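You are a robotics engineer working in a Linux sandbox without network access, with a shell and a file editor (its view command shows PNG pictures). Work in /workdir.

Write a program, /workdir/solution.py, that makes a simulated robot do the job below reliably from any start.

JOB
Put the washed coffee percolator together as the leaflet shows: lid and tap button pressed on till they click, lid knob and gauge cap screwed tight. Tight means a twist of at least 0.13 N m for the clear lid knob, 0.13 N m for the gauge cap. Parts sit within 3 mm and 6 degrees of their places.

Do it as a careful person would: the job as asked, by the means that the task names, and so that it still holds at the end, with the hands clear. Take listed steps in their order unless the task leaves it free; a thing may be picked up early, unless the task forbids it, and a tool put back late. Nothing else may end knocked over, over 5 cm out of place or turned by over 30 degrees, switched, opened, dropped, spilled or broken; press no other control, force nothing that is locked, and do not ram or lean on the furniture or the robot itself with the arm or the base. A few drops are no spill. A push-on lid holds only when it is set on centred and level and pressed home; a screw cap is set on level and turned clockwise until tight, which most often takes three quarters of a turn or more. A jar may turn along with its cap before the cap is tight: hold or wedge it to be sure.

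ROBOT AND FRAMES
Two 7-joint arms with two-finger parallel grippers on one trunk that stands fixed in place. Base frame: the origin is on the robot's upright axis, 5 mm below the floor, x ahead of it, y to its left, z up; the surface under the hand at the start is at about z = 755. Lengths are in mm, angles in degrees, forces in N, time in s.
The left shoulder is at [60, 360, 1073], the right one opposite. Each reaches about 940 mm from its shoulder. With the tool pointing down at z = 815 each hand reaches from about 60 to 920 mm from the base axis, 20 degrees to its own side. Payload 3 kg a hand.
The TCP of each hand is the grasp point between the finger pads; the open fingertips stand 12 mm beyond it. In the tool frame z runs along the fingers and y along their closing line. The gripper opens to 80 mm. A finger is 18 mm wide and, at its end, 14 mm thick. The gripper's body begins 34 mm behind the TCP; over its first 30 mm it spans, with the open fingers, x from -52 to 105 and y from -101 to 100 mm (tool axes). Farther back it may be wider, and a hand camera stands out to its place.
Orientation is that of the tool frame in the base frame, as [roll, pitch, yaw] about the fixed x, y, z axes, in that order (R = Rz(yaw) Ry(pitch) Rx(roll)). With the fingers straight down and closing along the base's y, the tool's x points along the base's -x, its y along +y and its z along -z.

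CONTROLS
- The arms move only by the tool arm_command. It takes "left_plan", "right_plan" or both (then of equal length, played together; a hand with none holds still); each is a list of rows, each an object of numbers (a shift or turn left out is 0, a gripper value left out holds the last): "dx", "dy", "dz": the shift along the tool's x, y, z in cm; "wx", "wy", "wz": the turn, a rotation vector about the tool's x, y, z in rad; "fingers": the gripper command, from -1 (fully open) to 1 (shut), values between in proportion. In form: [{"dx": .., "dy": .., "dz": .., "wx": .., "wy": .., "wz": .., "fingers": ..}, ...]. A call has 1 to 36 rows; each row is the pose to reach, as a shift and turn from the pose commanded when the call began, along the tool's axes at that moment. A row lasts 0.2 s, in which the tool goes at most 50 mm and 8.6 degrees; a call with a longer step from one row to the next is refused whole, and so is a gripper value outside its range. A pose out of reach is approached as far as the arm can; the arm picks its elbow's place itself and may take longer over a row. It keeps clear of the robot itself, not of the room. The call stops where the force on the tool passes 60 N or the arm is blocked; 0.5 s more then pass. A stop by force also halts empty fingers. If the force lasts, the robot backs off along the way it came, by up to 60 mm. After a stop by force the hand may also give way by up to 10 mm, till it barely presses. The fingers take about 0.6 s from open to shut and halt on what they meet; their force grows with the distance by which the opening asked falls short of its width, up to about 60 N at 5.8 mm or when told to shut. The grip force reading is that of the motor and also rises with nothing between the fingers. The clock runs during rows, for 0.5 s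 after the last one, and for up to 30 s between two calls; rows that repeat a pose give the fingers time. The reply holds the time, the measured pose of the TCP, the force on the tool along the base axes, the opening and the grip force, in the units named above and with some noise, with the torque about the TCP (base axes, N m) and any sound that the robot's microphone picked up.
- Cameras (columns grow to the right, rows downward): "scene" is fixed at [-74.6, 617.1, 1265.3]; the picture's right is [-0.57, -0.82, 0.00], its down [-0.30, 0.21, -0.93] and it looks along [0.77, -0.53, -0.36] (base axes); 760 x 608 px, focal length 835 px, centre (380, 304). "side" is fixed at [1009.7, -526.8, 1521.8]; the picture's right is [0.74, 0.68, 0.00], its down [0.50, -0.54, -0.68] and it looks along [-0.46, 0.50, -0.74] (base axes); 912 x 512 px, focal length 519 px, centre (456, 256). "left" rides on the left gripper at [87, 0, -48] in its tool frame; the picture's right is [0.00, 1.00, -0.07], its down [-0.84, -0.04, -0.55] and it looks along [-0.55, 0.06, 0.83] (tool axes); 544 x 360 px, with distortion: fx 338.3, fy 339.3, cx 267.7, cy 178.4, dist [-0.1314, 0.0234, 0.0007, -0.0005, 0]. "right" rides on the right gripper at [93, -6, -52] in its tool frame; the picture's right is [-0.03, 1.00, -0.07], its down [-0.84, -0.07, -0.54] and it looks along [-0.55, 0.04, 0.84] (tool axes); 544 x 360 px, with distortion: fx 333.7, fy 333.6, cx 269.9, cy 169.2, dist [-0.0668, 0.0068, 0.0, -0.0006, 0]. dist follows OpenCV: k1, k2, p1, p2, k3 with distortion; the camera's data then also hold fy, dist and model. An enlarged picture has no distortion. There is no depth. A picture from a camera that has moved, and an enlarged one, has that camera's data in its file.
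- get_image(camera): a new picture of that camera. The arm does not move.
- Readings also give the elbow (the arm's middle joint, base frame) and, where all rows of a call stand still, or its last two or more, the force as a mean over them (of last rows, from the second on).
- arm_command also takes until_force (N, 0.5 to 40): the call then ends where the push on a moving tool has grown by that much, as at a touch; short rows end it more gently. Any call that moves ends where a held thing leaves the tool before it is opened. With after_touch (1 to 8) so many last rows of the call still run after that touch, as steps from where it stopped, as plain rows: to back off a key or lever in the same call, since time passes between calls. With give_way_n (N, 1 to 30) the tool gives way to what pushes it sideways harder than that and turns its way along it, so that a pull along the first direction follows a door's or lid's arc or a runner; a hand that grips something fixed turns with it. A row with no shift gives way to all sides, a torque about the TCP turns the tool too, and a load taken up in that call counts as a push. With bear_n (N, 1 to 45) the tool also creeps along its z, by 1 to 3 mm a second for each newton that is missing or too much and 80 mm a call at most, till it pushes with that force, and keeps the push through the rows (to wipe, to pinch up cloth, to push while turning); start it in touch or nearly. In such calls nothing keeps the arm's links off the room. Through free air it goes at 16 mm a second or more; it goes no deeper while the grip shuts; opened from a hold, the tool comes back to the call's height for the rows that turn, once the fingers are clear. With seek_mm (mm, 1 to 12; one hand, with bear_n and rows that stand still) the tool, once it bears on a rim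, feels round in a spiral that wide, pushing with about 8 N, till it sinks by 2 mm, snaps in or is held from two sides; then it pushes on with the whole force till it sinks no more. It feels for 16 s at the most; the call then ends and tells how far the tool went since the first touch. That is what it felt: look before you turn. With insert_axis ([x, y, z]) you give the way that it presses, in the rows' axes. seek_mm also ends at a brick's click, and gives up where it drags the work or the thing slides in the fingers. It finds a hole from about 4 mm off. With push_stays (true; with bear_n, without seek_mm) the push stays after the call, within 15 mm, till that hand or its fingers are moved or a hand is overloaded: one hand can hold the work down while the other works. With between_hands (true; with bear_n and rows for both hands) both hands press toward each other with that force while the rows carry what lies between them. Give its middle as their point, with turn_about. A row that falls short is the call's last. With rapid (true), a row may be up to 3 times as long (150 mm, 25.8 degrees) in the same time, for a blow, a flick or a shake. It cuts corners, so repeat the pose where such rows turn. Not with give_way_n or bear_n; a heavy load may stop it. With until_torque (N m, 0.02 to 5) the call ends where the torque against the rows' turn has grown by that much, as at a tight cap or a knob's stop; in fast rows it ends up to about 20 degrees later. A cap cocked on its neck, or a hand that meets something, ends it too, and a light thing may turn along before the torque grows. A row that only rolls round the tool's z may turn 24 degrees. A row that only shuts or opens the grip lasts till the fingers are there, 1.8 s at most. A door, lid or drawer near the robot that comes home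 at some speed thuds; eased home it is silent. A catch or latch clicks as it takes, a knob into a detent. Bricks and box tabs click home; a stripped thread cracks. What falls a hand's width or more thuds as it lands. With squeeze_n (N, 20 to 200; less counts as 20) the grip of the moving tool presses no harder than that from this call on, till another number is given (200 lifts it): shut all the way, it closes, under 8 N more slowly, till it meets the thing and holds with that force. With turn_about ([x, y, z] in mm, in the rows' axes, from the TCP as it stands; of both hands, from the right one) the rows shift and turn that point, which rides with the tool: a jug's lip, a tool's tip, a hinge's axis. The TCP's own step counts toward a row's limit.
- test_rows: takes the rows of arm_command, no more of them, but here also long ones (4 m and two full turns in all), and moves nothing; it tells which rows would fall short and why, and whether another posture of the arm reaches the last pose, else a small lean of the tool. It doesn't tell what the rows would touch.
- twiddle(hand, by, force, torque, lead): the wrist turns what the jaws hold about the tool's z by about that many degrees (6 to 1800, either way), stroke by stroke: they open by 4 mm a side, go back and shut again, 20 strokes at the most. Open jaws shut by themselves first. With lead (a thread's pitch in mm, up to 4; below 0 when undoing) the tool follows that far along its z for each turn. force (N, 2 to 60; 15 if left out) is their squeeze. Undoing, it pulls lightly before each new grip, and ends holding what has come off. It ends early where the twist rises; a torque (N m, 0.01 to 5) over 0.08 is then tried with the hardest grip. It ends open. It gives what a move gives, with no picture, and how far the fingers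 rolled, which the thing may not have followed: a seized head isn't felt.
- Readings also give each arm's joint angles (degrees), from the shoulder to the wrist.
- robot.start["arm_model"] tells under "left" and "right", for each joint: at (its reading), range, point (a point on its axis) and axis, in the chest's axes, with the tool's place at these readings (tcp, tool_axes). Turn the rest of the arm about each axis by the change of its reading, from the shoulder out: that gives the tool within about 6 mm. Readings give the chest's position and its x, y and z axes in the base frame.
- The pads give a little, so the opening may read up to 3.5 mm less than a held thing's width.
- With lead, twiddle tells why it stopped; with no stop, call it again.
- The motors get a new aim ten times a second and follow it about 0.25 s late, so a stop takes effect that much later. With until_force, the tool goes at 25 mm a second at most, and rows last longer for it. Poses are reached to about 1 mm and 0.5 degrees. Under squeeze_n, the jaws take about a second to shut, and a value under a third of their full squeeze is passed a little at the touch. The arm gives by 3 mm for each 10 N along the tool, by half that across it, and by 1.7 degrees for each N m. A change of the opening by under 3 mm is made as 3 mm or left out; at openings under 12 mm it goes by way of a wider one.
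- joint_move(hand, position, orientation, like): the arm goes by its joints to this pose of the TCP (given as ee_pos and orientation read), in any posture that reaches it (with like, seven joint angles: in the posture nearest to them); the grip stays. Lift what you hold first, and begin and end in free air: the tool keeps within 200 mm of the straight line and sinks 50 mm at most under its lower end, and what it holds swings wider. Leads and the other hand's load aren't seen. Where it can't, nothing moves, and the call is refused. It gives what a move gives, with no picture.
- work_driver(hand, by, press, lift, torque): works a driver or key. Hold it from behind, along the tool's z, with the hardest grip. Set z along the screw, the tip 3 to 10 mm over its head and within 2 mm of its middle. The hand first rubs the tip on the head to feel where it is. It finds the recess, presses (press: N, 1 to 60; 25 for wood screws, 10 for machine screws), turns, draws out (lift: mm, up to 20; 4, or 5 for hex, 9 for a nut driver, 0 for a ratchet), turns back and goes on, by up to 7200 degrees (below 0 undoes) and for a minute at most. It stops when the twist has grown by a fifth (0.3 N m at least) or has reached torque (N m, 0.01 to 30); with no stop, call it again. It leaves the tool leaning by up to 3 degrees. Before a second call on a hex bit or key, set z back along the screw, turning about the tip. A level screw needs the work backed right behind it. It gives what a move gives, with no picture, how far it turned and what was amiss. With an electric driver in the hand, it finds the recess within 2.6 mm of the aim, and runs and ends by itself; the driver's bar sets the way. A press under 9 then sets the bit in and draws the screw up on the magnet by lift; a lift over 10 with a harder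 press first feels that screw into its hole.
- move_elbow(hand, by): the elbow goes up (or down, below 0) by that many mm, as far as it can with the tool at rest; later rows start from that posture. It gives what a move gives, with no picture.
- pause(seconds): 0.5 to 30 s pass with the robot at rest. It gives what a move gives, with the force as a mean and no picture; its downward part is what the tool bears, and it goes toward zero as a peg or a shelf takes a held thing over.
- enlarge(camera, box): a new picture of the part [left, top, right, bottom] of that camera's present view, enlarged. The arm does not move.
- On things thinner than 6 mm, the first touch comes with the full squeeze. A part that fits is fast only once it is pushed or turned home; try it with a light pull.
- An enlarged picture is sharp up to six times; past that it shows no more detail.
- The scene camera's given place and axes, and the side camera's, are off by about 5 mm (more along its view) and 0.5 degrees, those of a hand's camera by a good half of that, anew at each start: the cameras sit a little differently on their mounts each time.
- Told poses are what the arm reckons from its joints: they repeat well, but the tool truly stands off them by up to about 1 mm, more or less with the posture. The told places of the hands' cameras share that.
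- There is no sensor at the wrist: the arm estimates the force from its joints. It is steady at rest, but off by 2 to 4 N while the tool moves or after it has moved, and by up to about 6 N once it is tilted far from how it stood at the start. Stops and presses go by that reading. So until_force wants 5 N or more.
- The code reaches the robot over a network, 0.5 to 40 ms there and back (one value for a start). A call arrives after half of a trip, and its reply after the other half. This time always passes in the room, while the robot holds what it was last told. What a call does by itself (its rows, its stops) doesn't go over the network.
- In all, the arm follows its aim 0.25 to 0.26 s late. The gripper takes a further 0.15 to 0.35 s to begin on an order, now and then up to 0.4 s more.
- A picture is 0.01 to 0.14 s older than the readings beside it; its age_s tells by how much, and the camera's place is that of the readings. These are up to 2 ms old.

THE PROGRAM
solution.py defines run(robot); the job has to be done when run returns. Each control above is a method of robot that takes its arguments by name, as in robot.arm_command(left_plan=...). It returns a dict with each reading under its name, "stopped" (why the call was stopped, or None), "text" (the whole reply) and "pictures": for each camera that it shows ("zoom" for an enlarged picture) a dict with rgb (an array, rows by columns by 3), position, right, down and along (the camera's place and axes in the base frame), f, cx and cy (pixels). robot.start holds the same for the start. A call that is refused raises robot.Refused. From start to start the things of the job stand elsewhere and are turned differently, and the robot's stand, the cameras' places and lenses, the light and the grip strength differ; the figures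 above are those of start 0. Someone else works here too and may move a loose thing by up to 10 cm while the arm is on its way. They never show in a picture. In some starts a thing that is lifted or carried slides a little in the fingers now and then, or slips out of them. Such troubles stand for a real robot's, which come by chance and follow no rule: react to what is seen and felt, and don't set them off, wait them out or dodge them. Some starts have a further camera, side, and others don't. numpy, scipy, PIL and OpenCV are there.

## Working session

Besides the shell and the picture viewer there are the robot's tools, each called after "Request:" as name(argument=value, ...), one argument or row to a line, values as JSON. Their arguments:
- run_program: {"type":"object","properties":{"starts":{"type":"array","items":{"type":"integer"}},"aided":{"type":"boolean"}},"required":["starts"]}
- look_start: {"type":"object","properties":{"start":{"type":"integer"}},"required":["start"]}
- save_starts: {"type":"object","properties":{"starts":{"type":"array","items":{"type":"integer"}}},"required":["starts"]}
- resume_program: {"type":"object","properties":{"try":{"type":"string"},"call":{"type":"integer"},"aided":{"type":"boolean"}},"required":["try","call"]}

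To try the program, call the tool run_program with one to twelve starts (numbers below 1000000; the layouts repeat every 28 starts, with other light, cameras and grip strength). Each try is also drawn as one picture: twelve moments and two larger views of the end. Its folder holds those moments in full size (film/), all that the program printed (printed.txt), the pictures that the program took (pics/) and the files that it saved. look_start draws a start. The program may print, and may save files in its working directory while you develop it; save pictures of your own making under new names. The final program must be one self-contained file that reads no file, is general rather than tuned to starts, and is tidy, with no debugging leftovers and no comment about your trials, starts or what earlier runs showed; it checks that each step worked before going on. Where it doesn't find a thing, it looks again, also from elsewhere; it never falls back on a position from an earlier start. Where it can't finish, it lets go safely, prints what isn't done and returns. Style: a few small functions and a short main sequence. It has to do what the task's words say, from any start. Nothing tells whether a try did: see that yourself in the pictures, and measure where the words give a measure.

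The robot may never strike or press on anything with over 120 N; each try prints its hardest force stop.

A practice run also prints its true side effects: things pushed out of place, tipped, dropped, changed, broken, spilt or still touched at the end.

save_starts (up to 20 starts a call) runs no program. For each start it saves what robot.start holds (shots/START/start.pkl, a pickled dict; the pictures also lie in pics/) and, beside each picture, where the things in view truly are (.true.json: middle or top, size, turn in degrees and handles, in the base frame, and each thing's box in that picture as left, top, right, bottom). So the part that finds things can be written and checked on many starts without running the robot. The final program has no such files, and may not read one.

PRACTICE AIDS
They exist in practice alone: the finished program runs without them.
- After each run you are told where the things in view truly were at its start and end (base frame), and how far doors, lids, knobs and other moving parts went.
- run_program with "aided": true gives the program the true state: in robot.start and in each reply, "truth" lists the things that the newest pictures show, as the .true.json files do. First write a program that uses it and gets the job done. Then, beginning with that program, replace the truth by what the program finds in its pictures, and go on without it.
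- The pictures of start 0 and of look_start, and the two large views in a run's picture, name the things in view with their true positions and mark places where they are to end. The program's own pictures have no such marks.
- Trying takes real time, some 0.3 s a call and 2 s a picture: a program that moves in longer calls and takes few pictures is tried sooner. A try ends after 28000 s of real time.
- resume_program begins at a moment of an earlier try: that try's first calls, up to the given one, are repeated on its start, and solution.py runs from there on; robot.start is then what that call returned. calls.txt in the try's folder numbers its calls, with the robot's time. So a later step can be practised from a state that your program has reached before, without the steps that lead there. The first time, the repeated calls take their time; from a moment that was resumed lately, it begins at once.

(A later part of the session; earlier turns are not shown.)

Request:
run_program(
  starts=[284,285,286,287,288,289,290,291,292,293],
)

```text
start 284: the program ran to its end; ended at 1118 s after 690 calls; force stops 0; side effects: none; picture: runs/082_start284/film.png
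truly, at the start (base frame, mm): coffee percolator middle [472.0, -65.0, 856.0], turned -90.0 degrees; pump stem middle [667.0, -329.0, 837.0], turned -154.0 degrees; basket spring middle [460.0, -243.0, 768.0], turned 110.0 degrees; brass collar middle [552.0, -381.0, 763.0], turned -80.0 degrees; coffee basket middle [550.0, -255.0, 779.0], turned 178.0 degrees; spreader plate middle [459.0, -350.0, 767.0], turned 130.0 degrees; gauge tube middle [634.0, 277.0, 823.0], turned -27.0 degrees; percolator lid middle [456.0, 229.0, 774.0], turned -135.0 degrees; clear lid knob middle [589.0, 159.0, 772.0], turned 123.0 degrees; gauge cap middle [669.0, 194.0, 771.0], turned 62.0 degrees; tap button middle [638.0, 140.0, 769.0], turned -109.0 degrees; coffee percolator leaflet middle [761.0, -59.0, 1040.0], turned -95.0 degrees; green parts tray middle [551.0, 216.0, 765.0], turned 72.0 degrees; green parts tray middle [544.0, -328.0, 760.0], turned 79.0 degrees; cheese grater crank middle [923.0, -356.0, 1061.0], turned to -0.0 degrees (shut 0.0, open 360.0); mash mill crank middle [951.0, 13.0, 1068.0], turned to -0.0 degrees (shut 0.0, open 360.0)
truly, at the end (base frame, mm): coffee percolator middle [531.0, -68.0, 856.0], turned -94.0 degrees; pump stem middle [555.0, -70.0, 877.0], turned -114.0 degrees; basket spring middle [555.0, -71.0, 875.0], turned -8.0 degrees; brass collar middle [554.0, -70.0, 890.0], turned -110.0 degrees; coffee basket middle [555.0, -70.0, 916.0], turned -140.0 degrees; spreader plate middle [556.0, -70.0, 945.0], turned 51.0 degrees; gauge tube middle [481.0, -129.0, 878.0], turned -86.0 degrees; percolator lid middle [556.0, -70.0, 968.0], turned -81.0 degrees; clear lid knob middle [556.0, -70.0, 991.0], turned 23.0 degrees; gauge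 cap middle [480.0, -129.0, 935.0], turned -81.0 degrees; tap button middle [445.0, -61.0, 837.0], turned -129.0 degrees
truly, parts that move: cheese grater crank turns from 0 (shut) to 360 (open) degrees: -0 at the start, -0 to -0 on the way, -0 at the end; mash mill crank turns from 0 (shut) to 360 (open) degrees: -0 at the start, -0 to -0 on the way, -0 at the end
The percolator is put together.

start 285: the program ran to its end; ended at 1026 s after 642 calls; force stops 0; side effects: none; picture: runs/082_start285/film.png
truly, at the start (base frame, mm): coffee percolator middle [583.0, 11.0, 848.0], turned -99.0 degrees; pump stem middle [648.0, 380.0, 829.0], turned 163.0 degrees; basket spring middle [528.0, 219.0, 759.0], turned -141.0 degrees; brass collar middle [511.0, 395.0, 754.0], turned 54.0 degrees; coffee basket middle [621.0, 286.0, 771.0], turned 130.0 degrees; spreader plate middle [739.0, 304.0, 758.0], turned -56.0 degrees; gauge tube middle [502.0, -347.0, 815.0], turned 131.0 degrees; percolator lid middle [645.0, -267.0, 766.0], turned 11.0 degrees; clear lid knob middle [508.0, -217.0, 764.0], turned -140.0 degrees; gauge cap middle [448.0, -329.0, 763.0], turned -108.0 degrees; tap button middle [443.0, -214.0, 760.0], turned 140.0 degrees; green parts tray middle [576.0, -291.0, 757.0], turned -93.0 degrees; coffee percolator leaflet middle [846.0, -5.0, 1031.0], turned -93.0 degrees; green parts tray middle [635.0, 295.0, 752.0], turned -99.0 degrees; cheese grater crank middle [1022.0, -294.0, 1053.0], turned to -0.0 degrees (shut 0.0, open 360.0); mash mill crank middle [1033.0, 76.0, 1060.0], turned to -0.0 degrees (shut 0.0, open 360.0)
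truly, at the end (base frame, mm): coffee percolator middle [585.0, 5.0, 848.0], turned -85.0 degrees; pump stem middle [611.0, 7.0, 869.0], turned 123.0 degrees; basket spring middle [610.0, 7.0, 868.0], turned -124.0 degrees; brass collar middle [610.0, 7.0, 882.0], turned 146.0 degrees; coffee basket middle [610.0, 6.0, 908.0], turned 103.0 degrees; spreader plate middle [610.0, 7.0, 938.0], turned -83.0 degrees; gauge tube middle [545.0, -64.0, 870.0], turned 162.0 degrees; percolator lid middle [610.0, 7.0, 960.0], turned 33.0 degrees; clear lid knob middle [610.0, 7.0, 983.0], turned 45.0 degrees; gauge cap middle [544.0, -64.0, 927.0], turned 66.0 degrees; tap button middle [498.0, -3.0, 829.0], turned 101.0 degrees
truly, parts that move: cheese grater crank turns from 0 (shut) to 360 (open) degrees: -0 at the start, -0 to -0 on the way, -0 at the end; mash mill crank turns from 0 (shut) to 360 (open) degrees: -0 at the start, -0 to -0 on the way, -0 at the end
The percolator is put together.

start 286: the program ran to its end; ended at 1279 s after 751 calls; force stops 0; side effects: none; picture: runs/082_start286/film.png
truly, at the start (base frame, mm): coffee percolator middle [723.0, 96.0, 855.0], turned -69.0 degrees; pump stem middle [722.0, 403.0, 776.0], turned 116.0 degrees; basket spring middle [807.0, 255.0, 768.0], turned 84.0 degrees; brass collar middle [604.0, 292.0, 764.0], turned 93.0 degrees; coffee basket middle [686.0, 288.0, 780.0], turned -83.0 degrees; spreader plate middle [725.0, 424.0, 771.0], turned 17.0 degrees; gauge tube middle [720.0, -219.0, 822.0], turned 3.0 degrees; percolator lid middle [827.0, -161.0, 775.0], turned -3.0 degrees; clear lid knob middle [728.0, -100.0, 773.0], turned -19.0 degrees; gauge cap middle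 [655.0, -212.0, 772.0], turned -58.0 degrees; tap button middle [645.0, -127.0, 770.0], turned -169.0 degrees; green parts tray middle [776.0, -166.0, 766.0], turned -86.0 degrees; green parts tray middle [689.0, 341.0, 761.0], turned -83.0 degrees; coffee percolator leaflet middle [966.0, 122.0, 1041.0], turned -83.0 degrees
truly, at the end (base frame, mm): coffee percolator middle [737.0, 42.0, 855.0], turned -77.0 degrees; pump stem middle [759.0, 47.0, 875.0], turned 107.0 degrees; basket spring middle [759.0, 46.0, 874.0], turned 83.0 degrees; brass collar middle [759.0, 47.0, 887.0], turned 104.0 degrees; coffee basket middle [760.0, 47.0, 913.0], turned -70.0 degrees; spreader plate middle [759.0, 47.0, 941.0], turned 34.0 degrees; gauge tube middle [708.0, -30.0, 876.0], turned -14.0 degrees; percolator lid middle [760.0, 48.0, 963.0], turned -52.0 degrees; clear lid knob middle [760.0, 48.0, 986.0], turned -75.0 degrees; gauge cap middle [708.0, -30.0, 932.0], turned 163.0 degrees; tap button middle [655.0, 23.0, 836.0], turned -140.0 degrees; coffee percolator leaflet middle [966.0, 122.0, 1041.0], turned -83.0 degrees
truly, parts that move: mash mill crank turns from 0 (shut) to 360 (open) degrees: -0 at the start, -0 to -0 on the way, -0 at the end; cheese grater crank turns from 0 (shut) to 360 (open) degrees: -0 at the start, -0 to -0 on the way, -0 at the end
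Trouble: the pump stem is not where it was seen
The percolator is put together.

start 287: the program ran to its end; ended at 1064 s after 663 calls; force stops 0; side effects: none; picture: runs/082_start287/film.png
truly, at the start (base frame, mm): coffee percolator middle [591.0, -7.0, 852.0], turned -102.0 degrees; pump stem middle [577.0, -189.0, 833.0], turned 59.0 degrees; basket spring middle [519.0, -393.0, 763.0], turned -96.0 degrees; brass collar middle [763.0, -354.0, 758.0], turned -64.0 degrees; coffee basket middle [587.0, -315.0, 774.0], turned 75.0 degrees; spreader plate middle [701.0, -210.0, 762.0], turned -85.0 degrees; gauge tube middle [545.0, 175.0, 819.0], turned 71.0 degrees; percolator lid middle [687.0, 282.0, 769.0], turned 0.0 degrees; clear lid knob middle [540.0, 321.0, 767.0], turned 104.0 degrees; gauge cap middle [512.0, 173.0, 767.0], turned 39.0 degrees; tap button middle [476.0, 260.0, 764.0], turned -146.0 degrees; green parts tray middle [616.0, 238.0, 760.0], turned -85.0 degrees; green parts tray middle [613.0, -271.0, 755.0], turned -85.0 degrees; coffee percolator leaflet middle [841.0, -24.0, 1035.0], turned -94.0 degrees
truly, at the end (base frame, mm): coffee percolator middle [589.0, -13.0, 852.0], turned -86.0 degrees; pump stem middle [615.0, -12.0, 873.0], turned 77.0 degrees; basket spring middle [615.0, -11.0, 872.0], turned -65.0 degrees; coffee basket middle [614.0, -11.0, 913.0], turned 108.0 degrees; spreader plate middle [614.0, -12.0, 943.0], turned -5.0 degrees; gauge tube middle [547.0, -81.0, 874.0], turned 29.0 degrees; percolator lid middle [614.0, -11.0, 965.0], turned 5.0 degrees; clear lid knob middle [614.0, -11.0, 989.0], turned -23.0 degrees; gauge cap middle [547.0, -82.0, 932.0], turned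 -3.0 degrees; tap button middle [502.0, -19.0, 833.0], turned 24.0 degrees
truly, parts that move: mash mill crank turns from 0 (shut) to 360 (open) degrees: -0 at the start, -0 to -0 on the way, -0 at the end; cheese grater crank turns from 0 (shut) to 360 (open) degrees: -0 at the start, -0 to -0 on the way, -0 at the end; citrus press lever turns from 0 (shut) to 80 (open) degrees: -0 at the start, -0 to -0 on the way, -0 at the end
The percolator is put together.

start 288: the program ran to its end; ended at 425 s after 252 calls; force stops 0; side effects: none; picture: runs/082_start288/film.png
truly, at the start (base frame, mm): coffee percolator middle [429.0, -87.0, 849.0], turned -82.0 degrees; pump stem middle [380.0, -375.0, 830.0], turned -1.0 degrees; basket spring middle [623.0, -388.0, 761.0], turned 116.0 degrees; brass collar middle [265.0, 49.0, 757.0], turned -3.0 degrees; coffee basket middle [438.0, -291.0, 772.0], turned -179.0 degrees; spreader plate middle [547.0, -252.0, 760.0], turned -71.0 degrees; gauge tube middle [367.0, 144.0, 816.0], turned 12.0 degrees; percolator lid middle [451.0, 237.0, 767.0], turned -162.0 degrees; clear lid knob middle [340.0, 238.0, 765.0], turned -66.0 degrees; gauge cap middle [292.0, 157.0, 764.0], turned -28.0 degrees; tap button middle [283.0, 243.0, 762.0], turned 121.0 degrees; coffee percolator leaflet middle [675.0, -44.0, 1033.0], turned -85.0 degrees; mash mill crank middle [850.0, 60.0, 1061.0], turned to -0.0 degrees (shut 0.0, open 360.0); green parts tray middle [472.0, -329.0, 753.0], turned -71.0 degrees; green parts tray middle [408.0, 198.0, 758.0], turned -79.0 degrees; cheese bowl middle [855.0, -449.0, 906.0], turned -132.0 degrees
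truly, at the end (base frame, mm): coffee percolator middle [429.0, -87.0, 849.0], turned -82.0 degrees; pump stem middle [454.0, -84.0, 869.0], turned -53.0 degrees; basket spring middle [455.0, -84.0, 868.0], turned 170.0 degrees; brass collar middle [267.0, 50.0, 758.0], turned -3.0 degrees; coffee basket middle [438.0, -291.0, 772.0], turned -179.0 degrees; spreader plate middle [547.0, -252.0, 760.0], turned -71.0 degrees; gauge tube middle [434.0, 166.0, 757.0], turned -83.0 degrees; percolator lid middle [448.0, 242.0, 767.0], turned -161.0 degrees; clear lid knob middle [338.0, 240.0, 765.0], turned -64.0 degrees; gauge cap middle [291.0, 159.0, 764.0], turned -27.0 degrees; tap button middle [280.0, 244.0, 762.0], turned 123.0 degrees
truly, parts that move: mash mill crank turns from 0 (shut) to 360 (open) degrees: -0 at the start, -0 to -0 on the way, -0 at the end
Trouble: the brass collar is stuck fast in the tray's rim
Trouble: the brass collar is stuck fast in the tray's rim
Trouble: the brass collar is stuck fast in the tray's rim
Not done: brass collar, coffee basket, spreader plate, lid, lid knob, gauge tube, gauge cap, tap button

start 289: the program ran to its end; ended at 1153 s after 669 calls; force stops 0; side effects: none; picture: runs/082_start289/film.png
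truly, at the start (base frame, mm): coffee percolator middle [575.0, 142.0, 845.0], turned -103.0 degrees; pump stem middle [669.0, -208.0, 826.0], turned -50.0 degrees; basket spring middle [752.0, -26.0, 756.0], turned -143.0 degrees; brass collar middle [764.0, -207.0, 751.0], turned -33.0 degrees; coffee basket middle [670.0, -90.0, 767.0], turned 155.0 degrees; spreader plate middle [553.0, -107.0, 755.0], turned -155.0 degrees; gauge tube middle [685.0, 456.0, 811.0], turned 12.0 degrees; percolator lid middle [537.0, 385.0, 762.0], turned -167.0 degrees; clear lid knob middle [674.0, 341.0, 760.0], turned -26.0 degrees; gauge cap middle [716.0, 472.0, 759.0], turned 171.0 degrees; tap button middle [741.0, 387.0, 757.0], turned 102.0 degrees; green parts tray middle [673.0, -128.0, 748.0], turned 98.0 degrees; green parts tray middle [628.0, 404.0, 753.0], turned 101.0 degrees; coffee percolator leaflet middle [865.0, 150.0, 1027.0], turned -88.0 degrees
truly, at the end (base frame, mm): coffee percolator middle [574.0, 139.0, 845.0], turned -90.0 degrees; pump stem middle [599.0, 138.0, 865.0], turned -50.0 degrees; brass collar middle [598.0, 139.0, 879.0], turned -109.0 degrees; coffee basket middle [600.0, 139.0, 905.0], turned -179.0 degrees; gauge tube middle [527.0, 73.0, 866.0], turned -66.0 degrees; percolator lid middle [599.0, 139.0, 957.0], turned -123.0 degrees; clear lid knob middle [599.0, 139.0, 981.0], turned -14.0 degrees; gauge cap middle [528.0, 73.0, 924.0], turned -161.0 degrees; tap button middle [487.0, 139.0, 825.0], turned 117.0 degrees
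truly, parts that move: mash mill crank turns from 0 (shut) to 360 (open) degrees: -0 at the start, -0 to -0 on the way, -0 at the end; cheese grater crank turns from 0 (shut) to 360 (open) degrees: -0 at the start, -0 to -0 on the way, -0 at the end
The percolator is put together.

start 290: the program ran to its end; ended at 1208 s after 740 calls; force stops 0; side effects: none; picture: runs/082_start290/film.png
truly, at the start (base frame, mm): coffee percolator middle [686.0, 61.0, 855.0], turned -89.0 degrees; pump stem middle [756.0, 241.0, 837.0], turned 132.0 degrees; basket spring middle [555.0, 250.0, 769.0], turned -23.0 degrees; brass collar middle [772.0, 382.0, 764.0], turned -26.0 degrees; coffee basket middle [648.0, 263.0, 780.0], turned -108.0 degrees; spreader plate middle [661.0, 379.0, 768.0], turned 161.0 degrees; gauge tube middle [543.0, -276.0, 823.0], turned 72.0 degrees; percolator lid middle [700.0, -189.0, 775.0], turned -135.0 degrees; clear lid knob middle [572.0, -152.0, 773.0], turned 27.0 degrees; gauge cap middle [500.0, -221.0, 772.0], turned -168.0 degrees; tap button middle [492.0, -116.0, 770.0], turned 109.0 degrees; green parts tray middle [620.0, -203.0, 766.0], turned -101.0 degrees; green parts tray middle [665.0, 307.0, 762.0], turned -93.0 degrees; coffee percolator leaflet middle [883.0, 34.0, 1041.0], turned -95.0 degrees
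truly, at the end (base frame, mm): coffee percolator middle [680.0, 58.0, 855.0], turned -80.0 degrees; pump stem middle [704.0, 62.0, 875.0], turned 55.0 degrees; basket spring middle [703.0, 62.0, 874.0], turned 63.0 degrees; brass collar middle [704.0, 61.0, 888.0], turned -92.0 degrees; coffee basket middle [704.0, 62.0, 913.0], turned -113.0 degrees; spreader plate middle [704.0, 62.0, 942.0], turned 174.0 degrees; gauge tube middle [648.0, -13.0, 876.0], turned 66.0 degrees; percolator lid middle [704.0, 63.0, 964.0], turned -112.0 degrees; clear lid knob middle [704.0, 63.0, 987.0], turned -30.0 degrees; gauge cap middle [647.0, -13.0, 932.0], turned -118.0 degrees; tap button middle [597.0, 43.0, 836.0], turned 131.0 degrees; coffee percolator leaflet middle [883.0, 34.0, 1041.0], turned -95.0 degrees
truly, parts that move: mash mill crank turns from 0 (shut) to 360 (open) degrees: -0 at the start, -0 to -0 on the way, -0 at the end
Trouble: the brass collar is not where it was seen
Trouble: stopped in row 5 (left hand): the held thing left the tool; the commanded pose is now the measured one
The percolator is put together.

start 291: the program ran to its end; ended at 1103 s after 678 calls; force stops 0; side effects: none; picture: runs/082_start291/film.png
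truly, at the start (base frame, mm): coffee percolator middle [553.0, 116.0, 857.0], turned -89.0 degrees; pump stem middle [672.0, 371.0, 840.0], turned 105.0 degrees; basket spring middle [445.0, 338.0, 772.0], turned -139.0 degrees; brass collar middle [525.0, 476.0, 767.0], turned 44.0 degrees; coffee basket middle [541.0, 370.0, 783.0], turned -61.0 degrees; spreader plate middle [669.0, 452.0, 771.0], turned 25.0 degrees; gauge tube middle [657.0, -200.0, 825.0], turned 142.0 degrees; percolator lid middle [710.0, -74.0, 777.0], turned 100.0 degrees; clear lid knob middle [604.0, -111.0, 776.0], turned 175.0 degrees; gauge cap middle [564.0, -212.0, 775.0], turned -80.0 degrees; tap button middle [544.0, -152.0, 772.0], turned -99.0 degrees; coffee percolator leaflet middle [848.0, 161.0, 1044.0], turned -84.0 degrees; green parts tray middle [585.0, 423.0, 764.0], turned -93.0 degrees; green parts tray middle [672.0, -126.0, 769.0], turned -69.0 degrees; mash mill crank middle [1020.0, 270.0, 1072.0], turned to -0.0 degrees (shut 0.0, open 360.0)
truly, at the end (base frame, mm): coffee percolator middle [562.0, 112.0, 857.0], turned -81.0 degrees; pump stem middle [586.0, 116.0, 877.0], turned 82.0 degrees; basket spring middle [586.0, 116.0, 876.0], turned -96.0 degrees; brass collar middle [585.0, 117.0, 890.0], turned 83.0 degrees; coffee basket middle [585.0, 116.0, 916.0], turned -67.0 degrees; spreader plate middle [586.0, 116.0, 944.0], turned -12.0 degrees; gauge tube middle [528.0, 42.0, 878.0], turned 163.0 degrees; percolator lid middle [586.0, 116.0, 966.0], turned 167.0 degrees; clear lid knob middle [586.0, 116.0, 989.0], turned -161.0 degrees; gauge cap middle [527.0, 42.0, 935.0], turned -47.0 degrees; tap button middle [479.0, 99.0, 839.0], turned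 75.0 degrees
truly, parts that move: mash mill crank turns from 0 (shut) to 360 (open) degrees: -0 at the start, -0 to -0 on the way, -0 at the end; cheese grater crank turns from 0 (shut) to 360 (open) degrees: -0 at the start, -0 to -0 on the way, -0 at the end
Trouble: the lid knob is not where it was seen
The percolator is put together.

start 292: the program ran to its end; ended at 1244 s after 587 calls; force stops 0; side effects: none; picture: runs/082_start292/film.png
truly, at the start (base frame, mm): coffee percolator middle [696.0, 83.0, 854.0], turned 87.0 degrees; pump stem middle [876.0, 366.0, 835.0], turned -71.0 degrees; basket spring middle [745.0, 214.0, 763.0], turned -56.0 degrees; brass collar middle [826.0, 441.0, 757.0], turned 102.0 degrees; coffee basket middle [695.0, 338.0, 774.0], turned -136.0 degrees; spreader plate middle [858.0, 277.0, 761.0], turned -103.0 degrees; gauge tube middle [744.0, -208.0, 820.0], turned 177.0 degrees; percolator lid middle [866.0, -94.0, 769.0], turned 172.0 degrees; clear lid knob middle [720.0, -110.0, 767.0], turned -72.0 degrees; gauge cap middle [697.0, -197.0, 766.0], turned -132.0 degrees; tap button middle [650.0, -115.0, 764.0], turned -35.0 degrees; green parts tray middle [748.0, 333.0, 754.0], turned -86.0 degrees
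truly, at the end (base frame, mm): coffee percolator middle [824.0, 90.0, 854.0], turned -77.0 degrees; pump stem middle [849.0, 96.0, 875.0], turned -144.0 degrees; basket spring middle [745.0, 214.0, 763.0], turned -56.0 degrees; brass collar middle [826.0, 441.0, 757.0], turned 102.0 degrees; coffee basket middle [695.0, 338.0, 774.0], turned -136.0 degrees; spreader plate middle [858.0, 277.0, 761.0], turned -103.0 degrees; gauge tube middle [744.0, -208.0, 820.0], turned 177.0 degrees; percolator lid middle [866.0, -94.0, 769.0], turned 172.0 degrees; clear lid knob middle [720.0, -110.0, 767.0], turned -72.0 degrees; gauge cap middle [697.0, -197.0, 766.0], turned -132.0 degrees; tap button middle [650.0, -115.0, 764.0], turned -35.0 degrees; coffee percolator leaflet middle [1004.0, 131.0, 1034.0], turned -83.0 degrees
truly, parts that move: mash mill crank turns from 0 (shut) to 360 (open) degrees: -0 at the start, -0 to -0 on the way, -0 at the end; cheese grater crank turns from 0 (shut) to 360 (open) degrees: -0 at the start, -0 to -0 on the way, -0 at the end
Trouble: the left hand fell short
Trouble: the left hand fell short
Trouble: the left hand fell short
Trouble: the left hand fell short
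Trouble: the left hand fell short
Trouble: the left hand fell short
Trouble: the left hand fell short
Trouble: the left hand fell short
Not done: basket spring, brass collar, coffee basket, spreader plate, lid, lid knob, gauge tube, gauge cap, tap button

start 293: the program ran to its end; ended at 1046 s after 657 calls; force stops 0; side effects: none; picture: runs/082_start293/film.png
truly, at the start (base frame, mm): coffee percolator middle [744.0, 99.0, 863.0], turned -101.0 degrees; pump stem middle [789.0, -106.0, 844.0], turned -133.0 degrees; basket spring middle [612.0, 196.0, 768.0], turned -156.0 degrees; brass collar middle [635.0, -137.0, 768.0], turned 168.0 degrees; coffee basket middle [806.0, -231.0, 784.0], turned -101.0 degrees; spreader plate middle [870.0, -132.0, 772.0], turned -81.0 degrees; gauge tube middle [701.0, 277.0, 829.0], turned -104.0 degrees; percolator lid middle [844.0, 365.0, 780.0], turned -5.0 degrees; clear lid knob middle [724.0, 415.0, 778.0], turned -66.0 degrees; gauge cap middle [618.0, 326.0, 777.0], turned -126.0 degrees; tap button middle [645.0, 395.0, 774.0], turned -164.0 degrees; green parts tray middle [755.0, 361.0, 771.0], turned -93.0 degrees
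truly, at the end (base frame, mm): coffee percolator middle [743.0, 82.0, 863.0], turned -85.0 degrees; pump stem middle [768.0, 84.0, 883.0], turned -156.0 degrees; basket spring middle [768.0, 83.0, 882.0], turned -121.0 degrees; coffee basket middle [768.0, 84.0, 923.0], turned -125.0 degrees; spreader plate middle [768.0, 84.0, 953.0], turned -62.0 degrees; gauge tube middle [703.0, 12.0, 884.0], turned -147.0 degrees; percolator lid middle [768.0, 85.0, 975.0], turned 0.0 degrees; clear lid knob middle [768.0, 85.0, 999.0], turned 53.0 degrees; gauge cap middle [703.0, 12.0, 943.0], turned 140.0 degrees; tap button middle [656.0, 74.0, 843.0], turned -55.0 degrees
truly, parts that move: mash mill crank turns from 0 (shut) to 360 (open) degrees: -0 at the start, -0 to -0 on the way, -0 at the end; cheese grater crank turns from 0 (shut) to 360 (open) degrees: -0 at the start, -0 to -0 on the way, -0 at the end
The percolator is put together.
```

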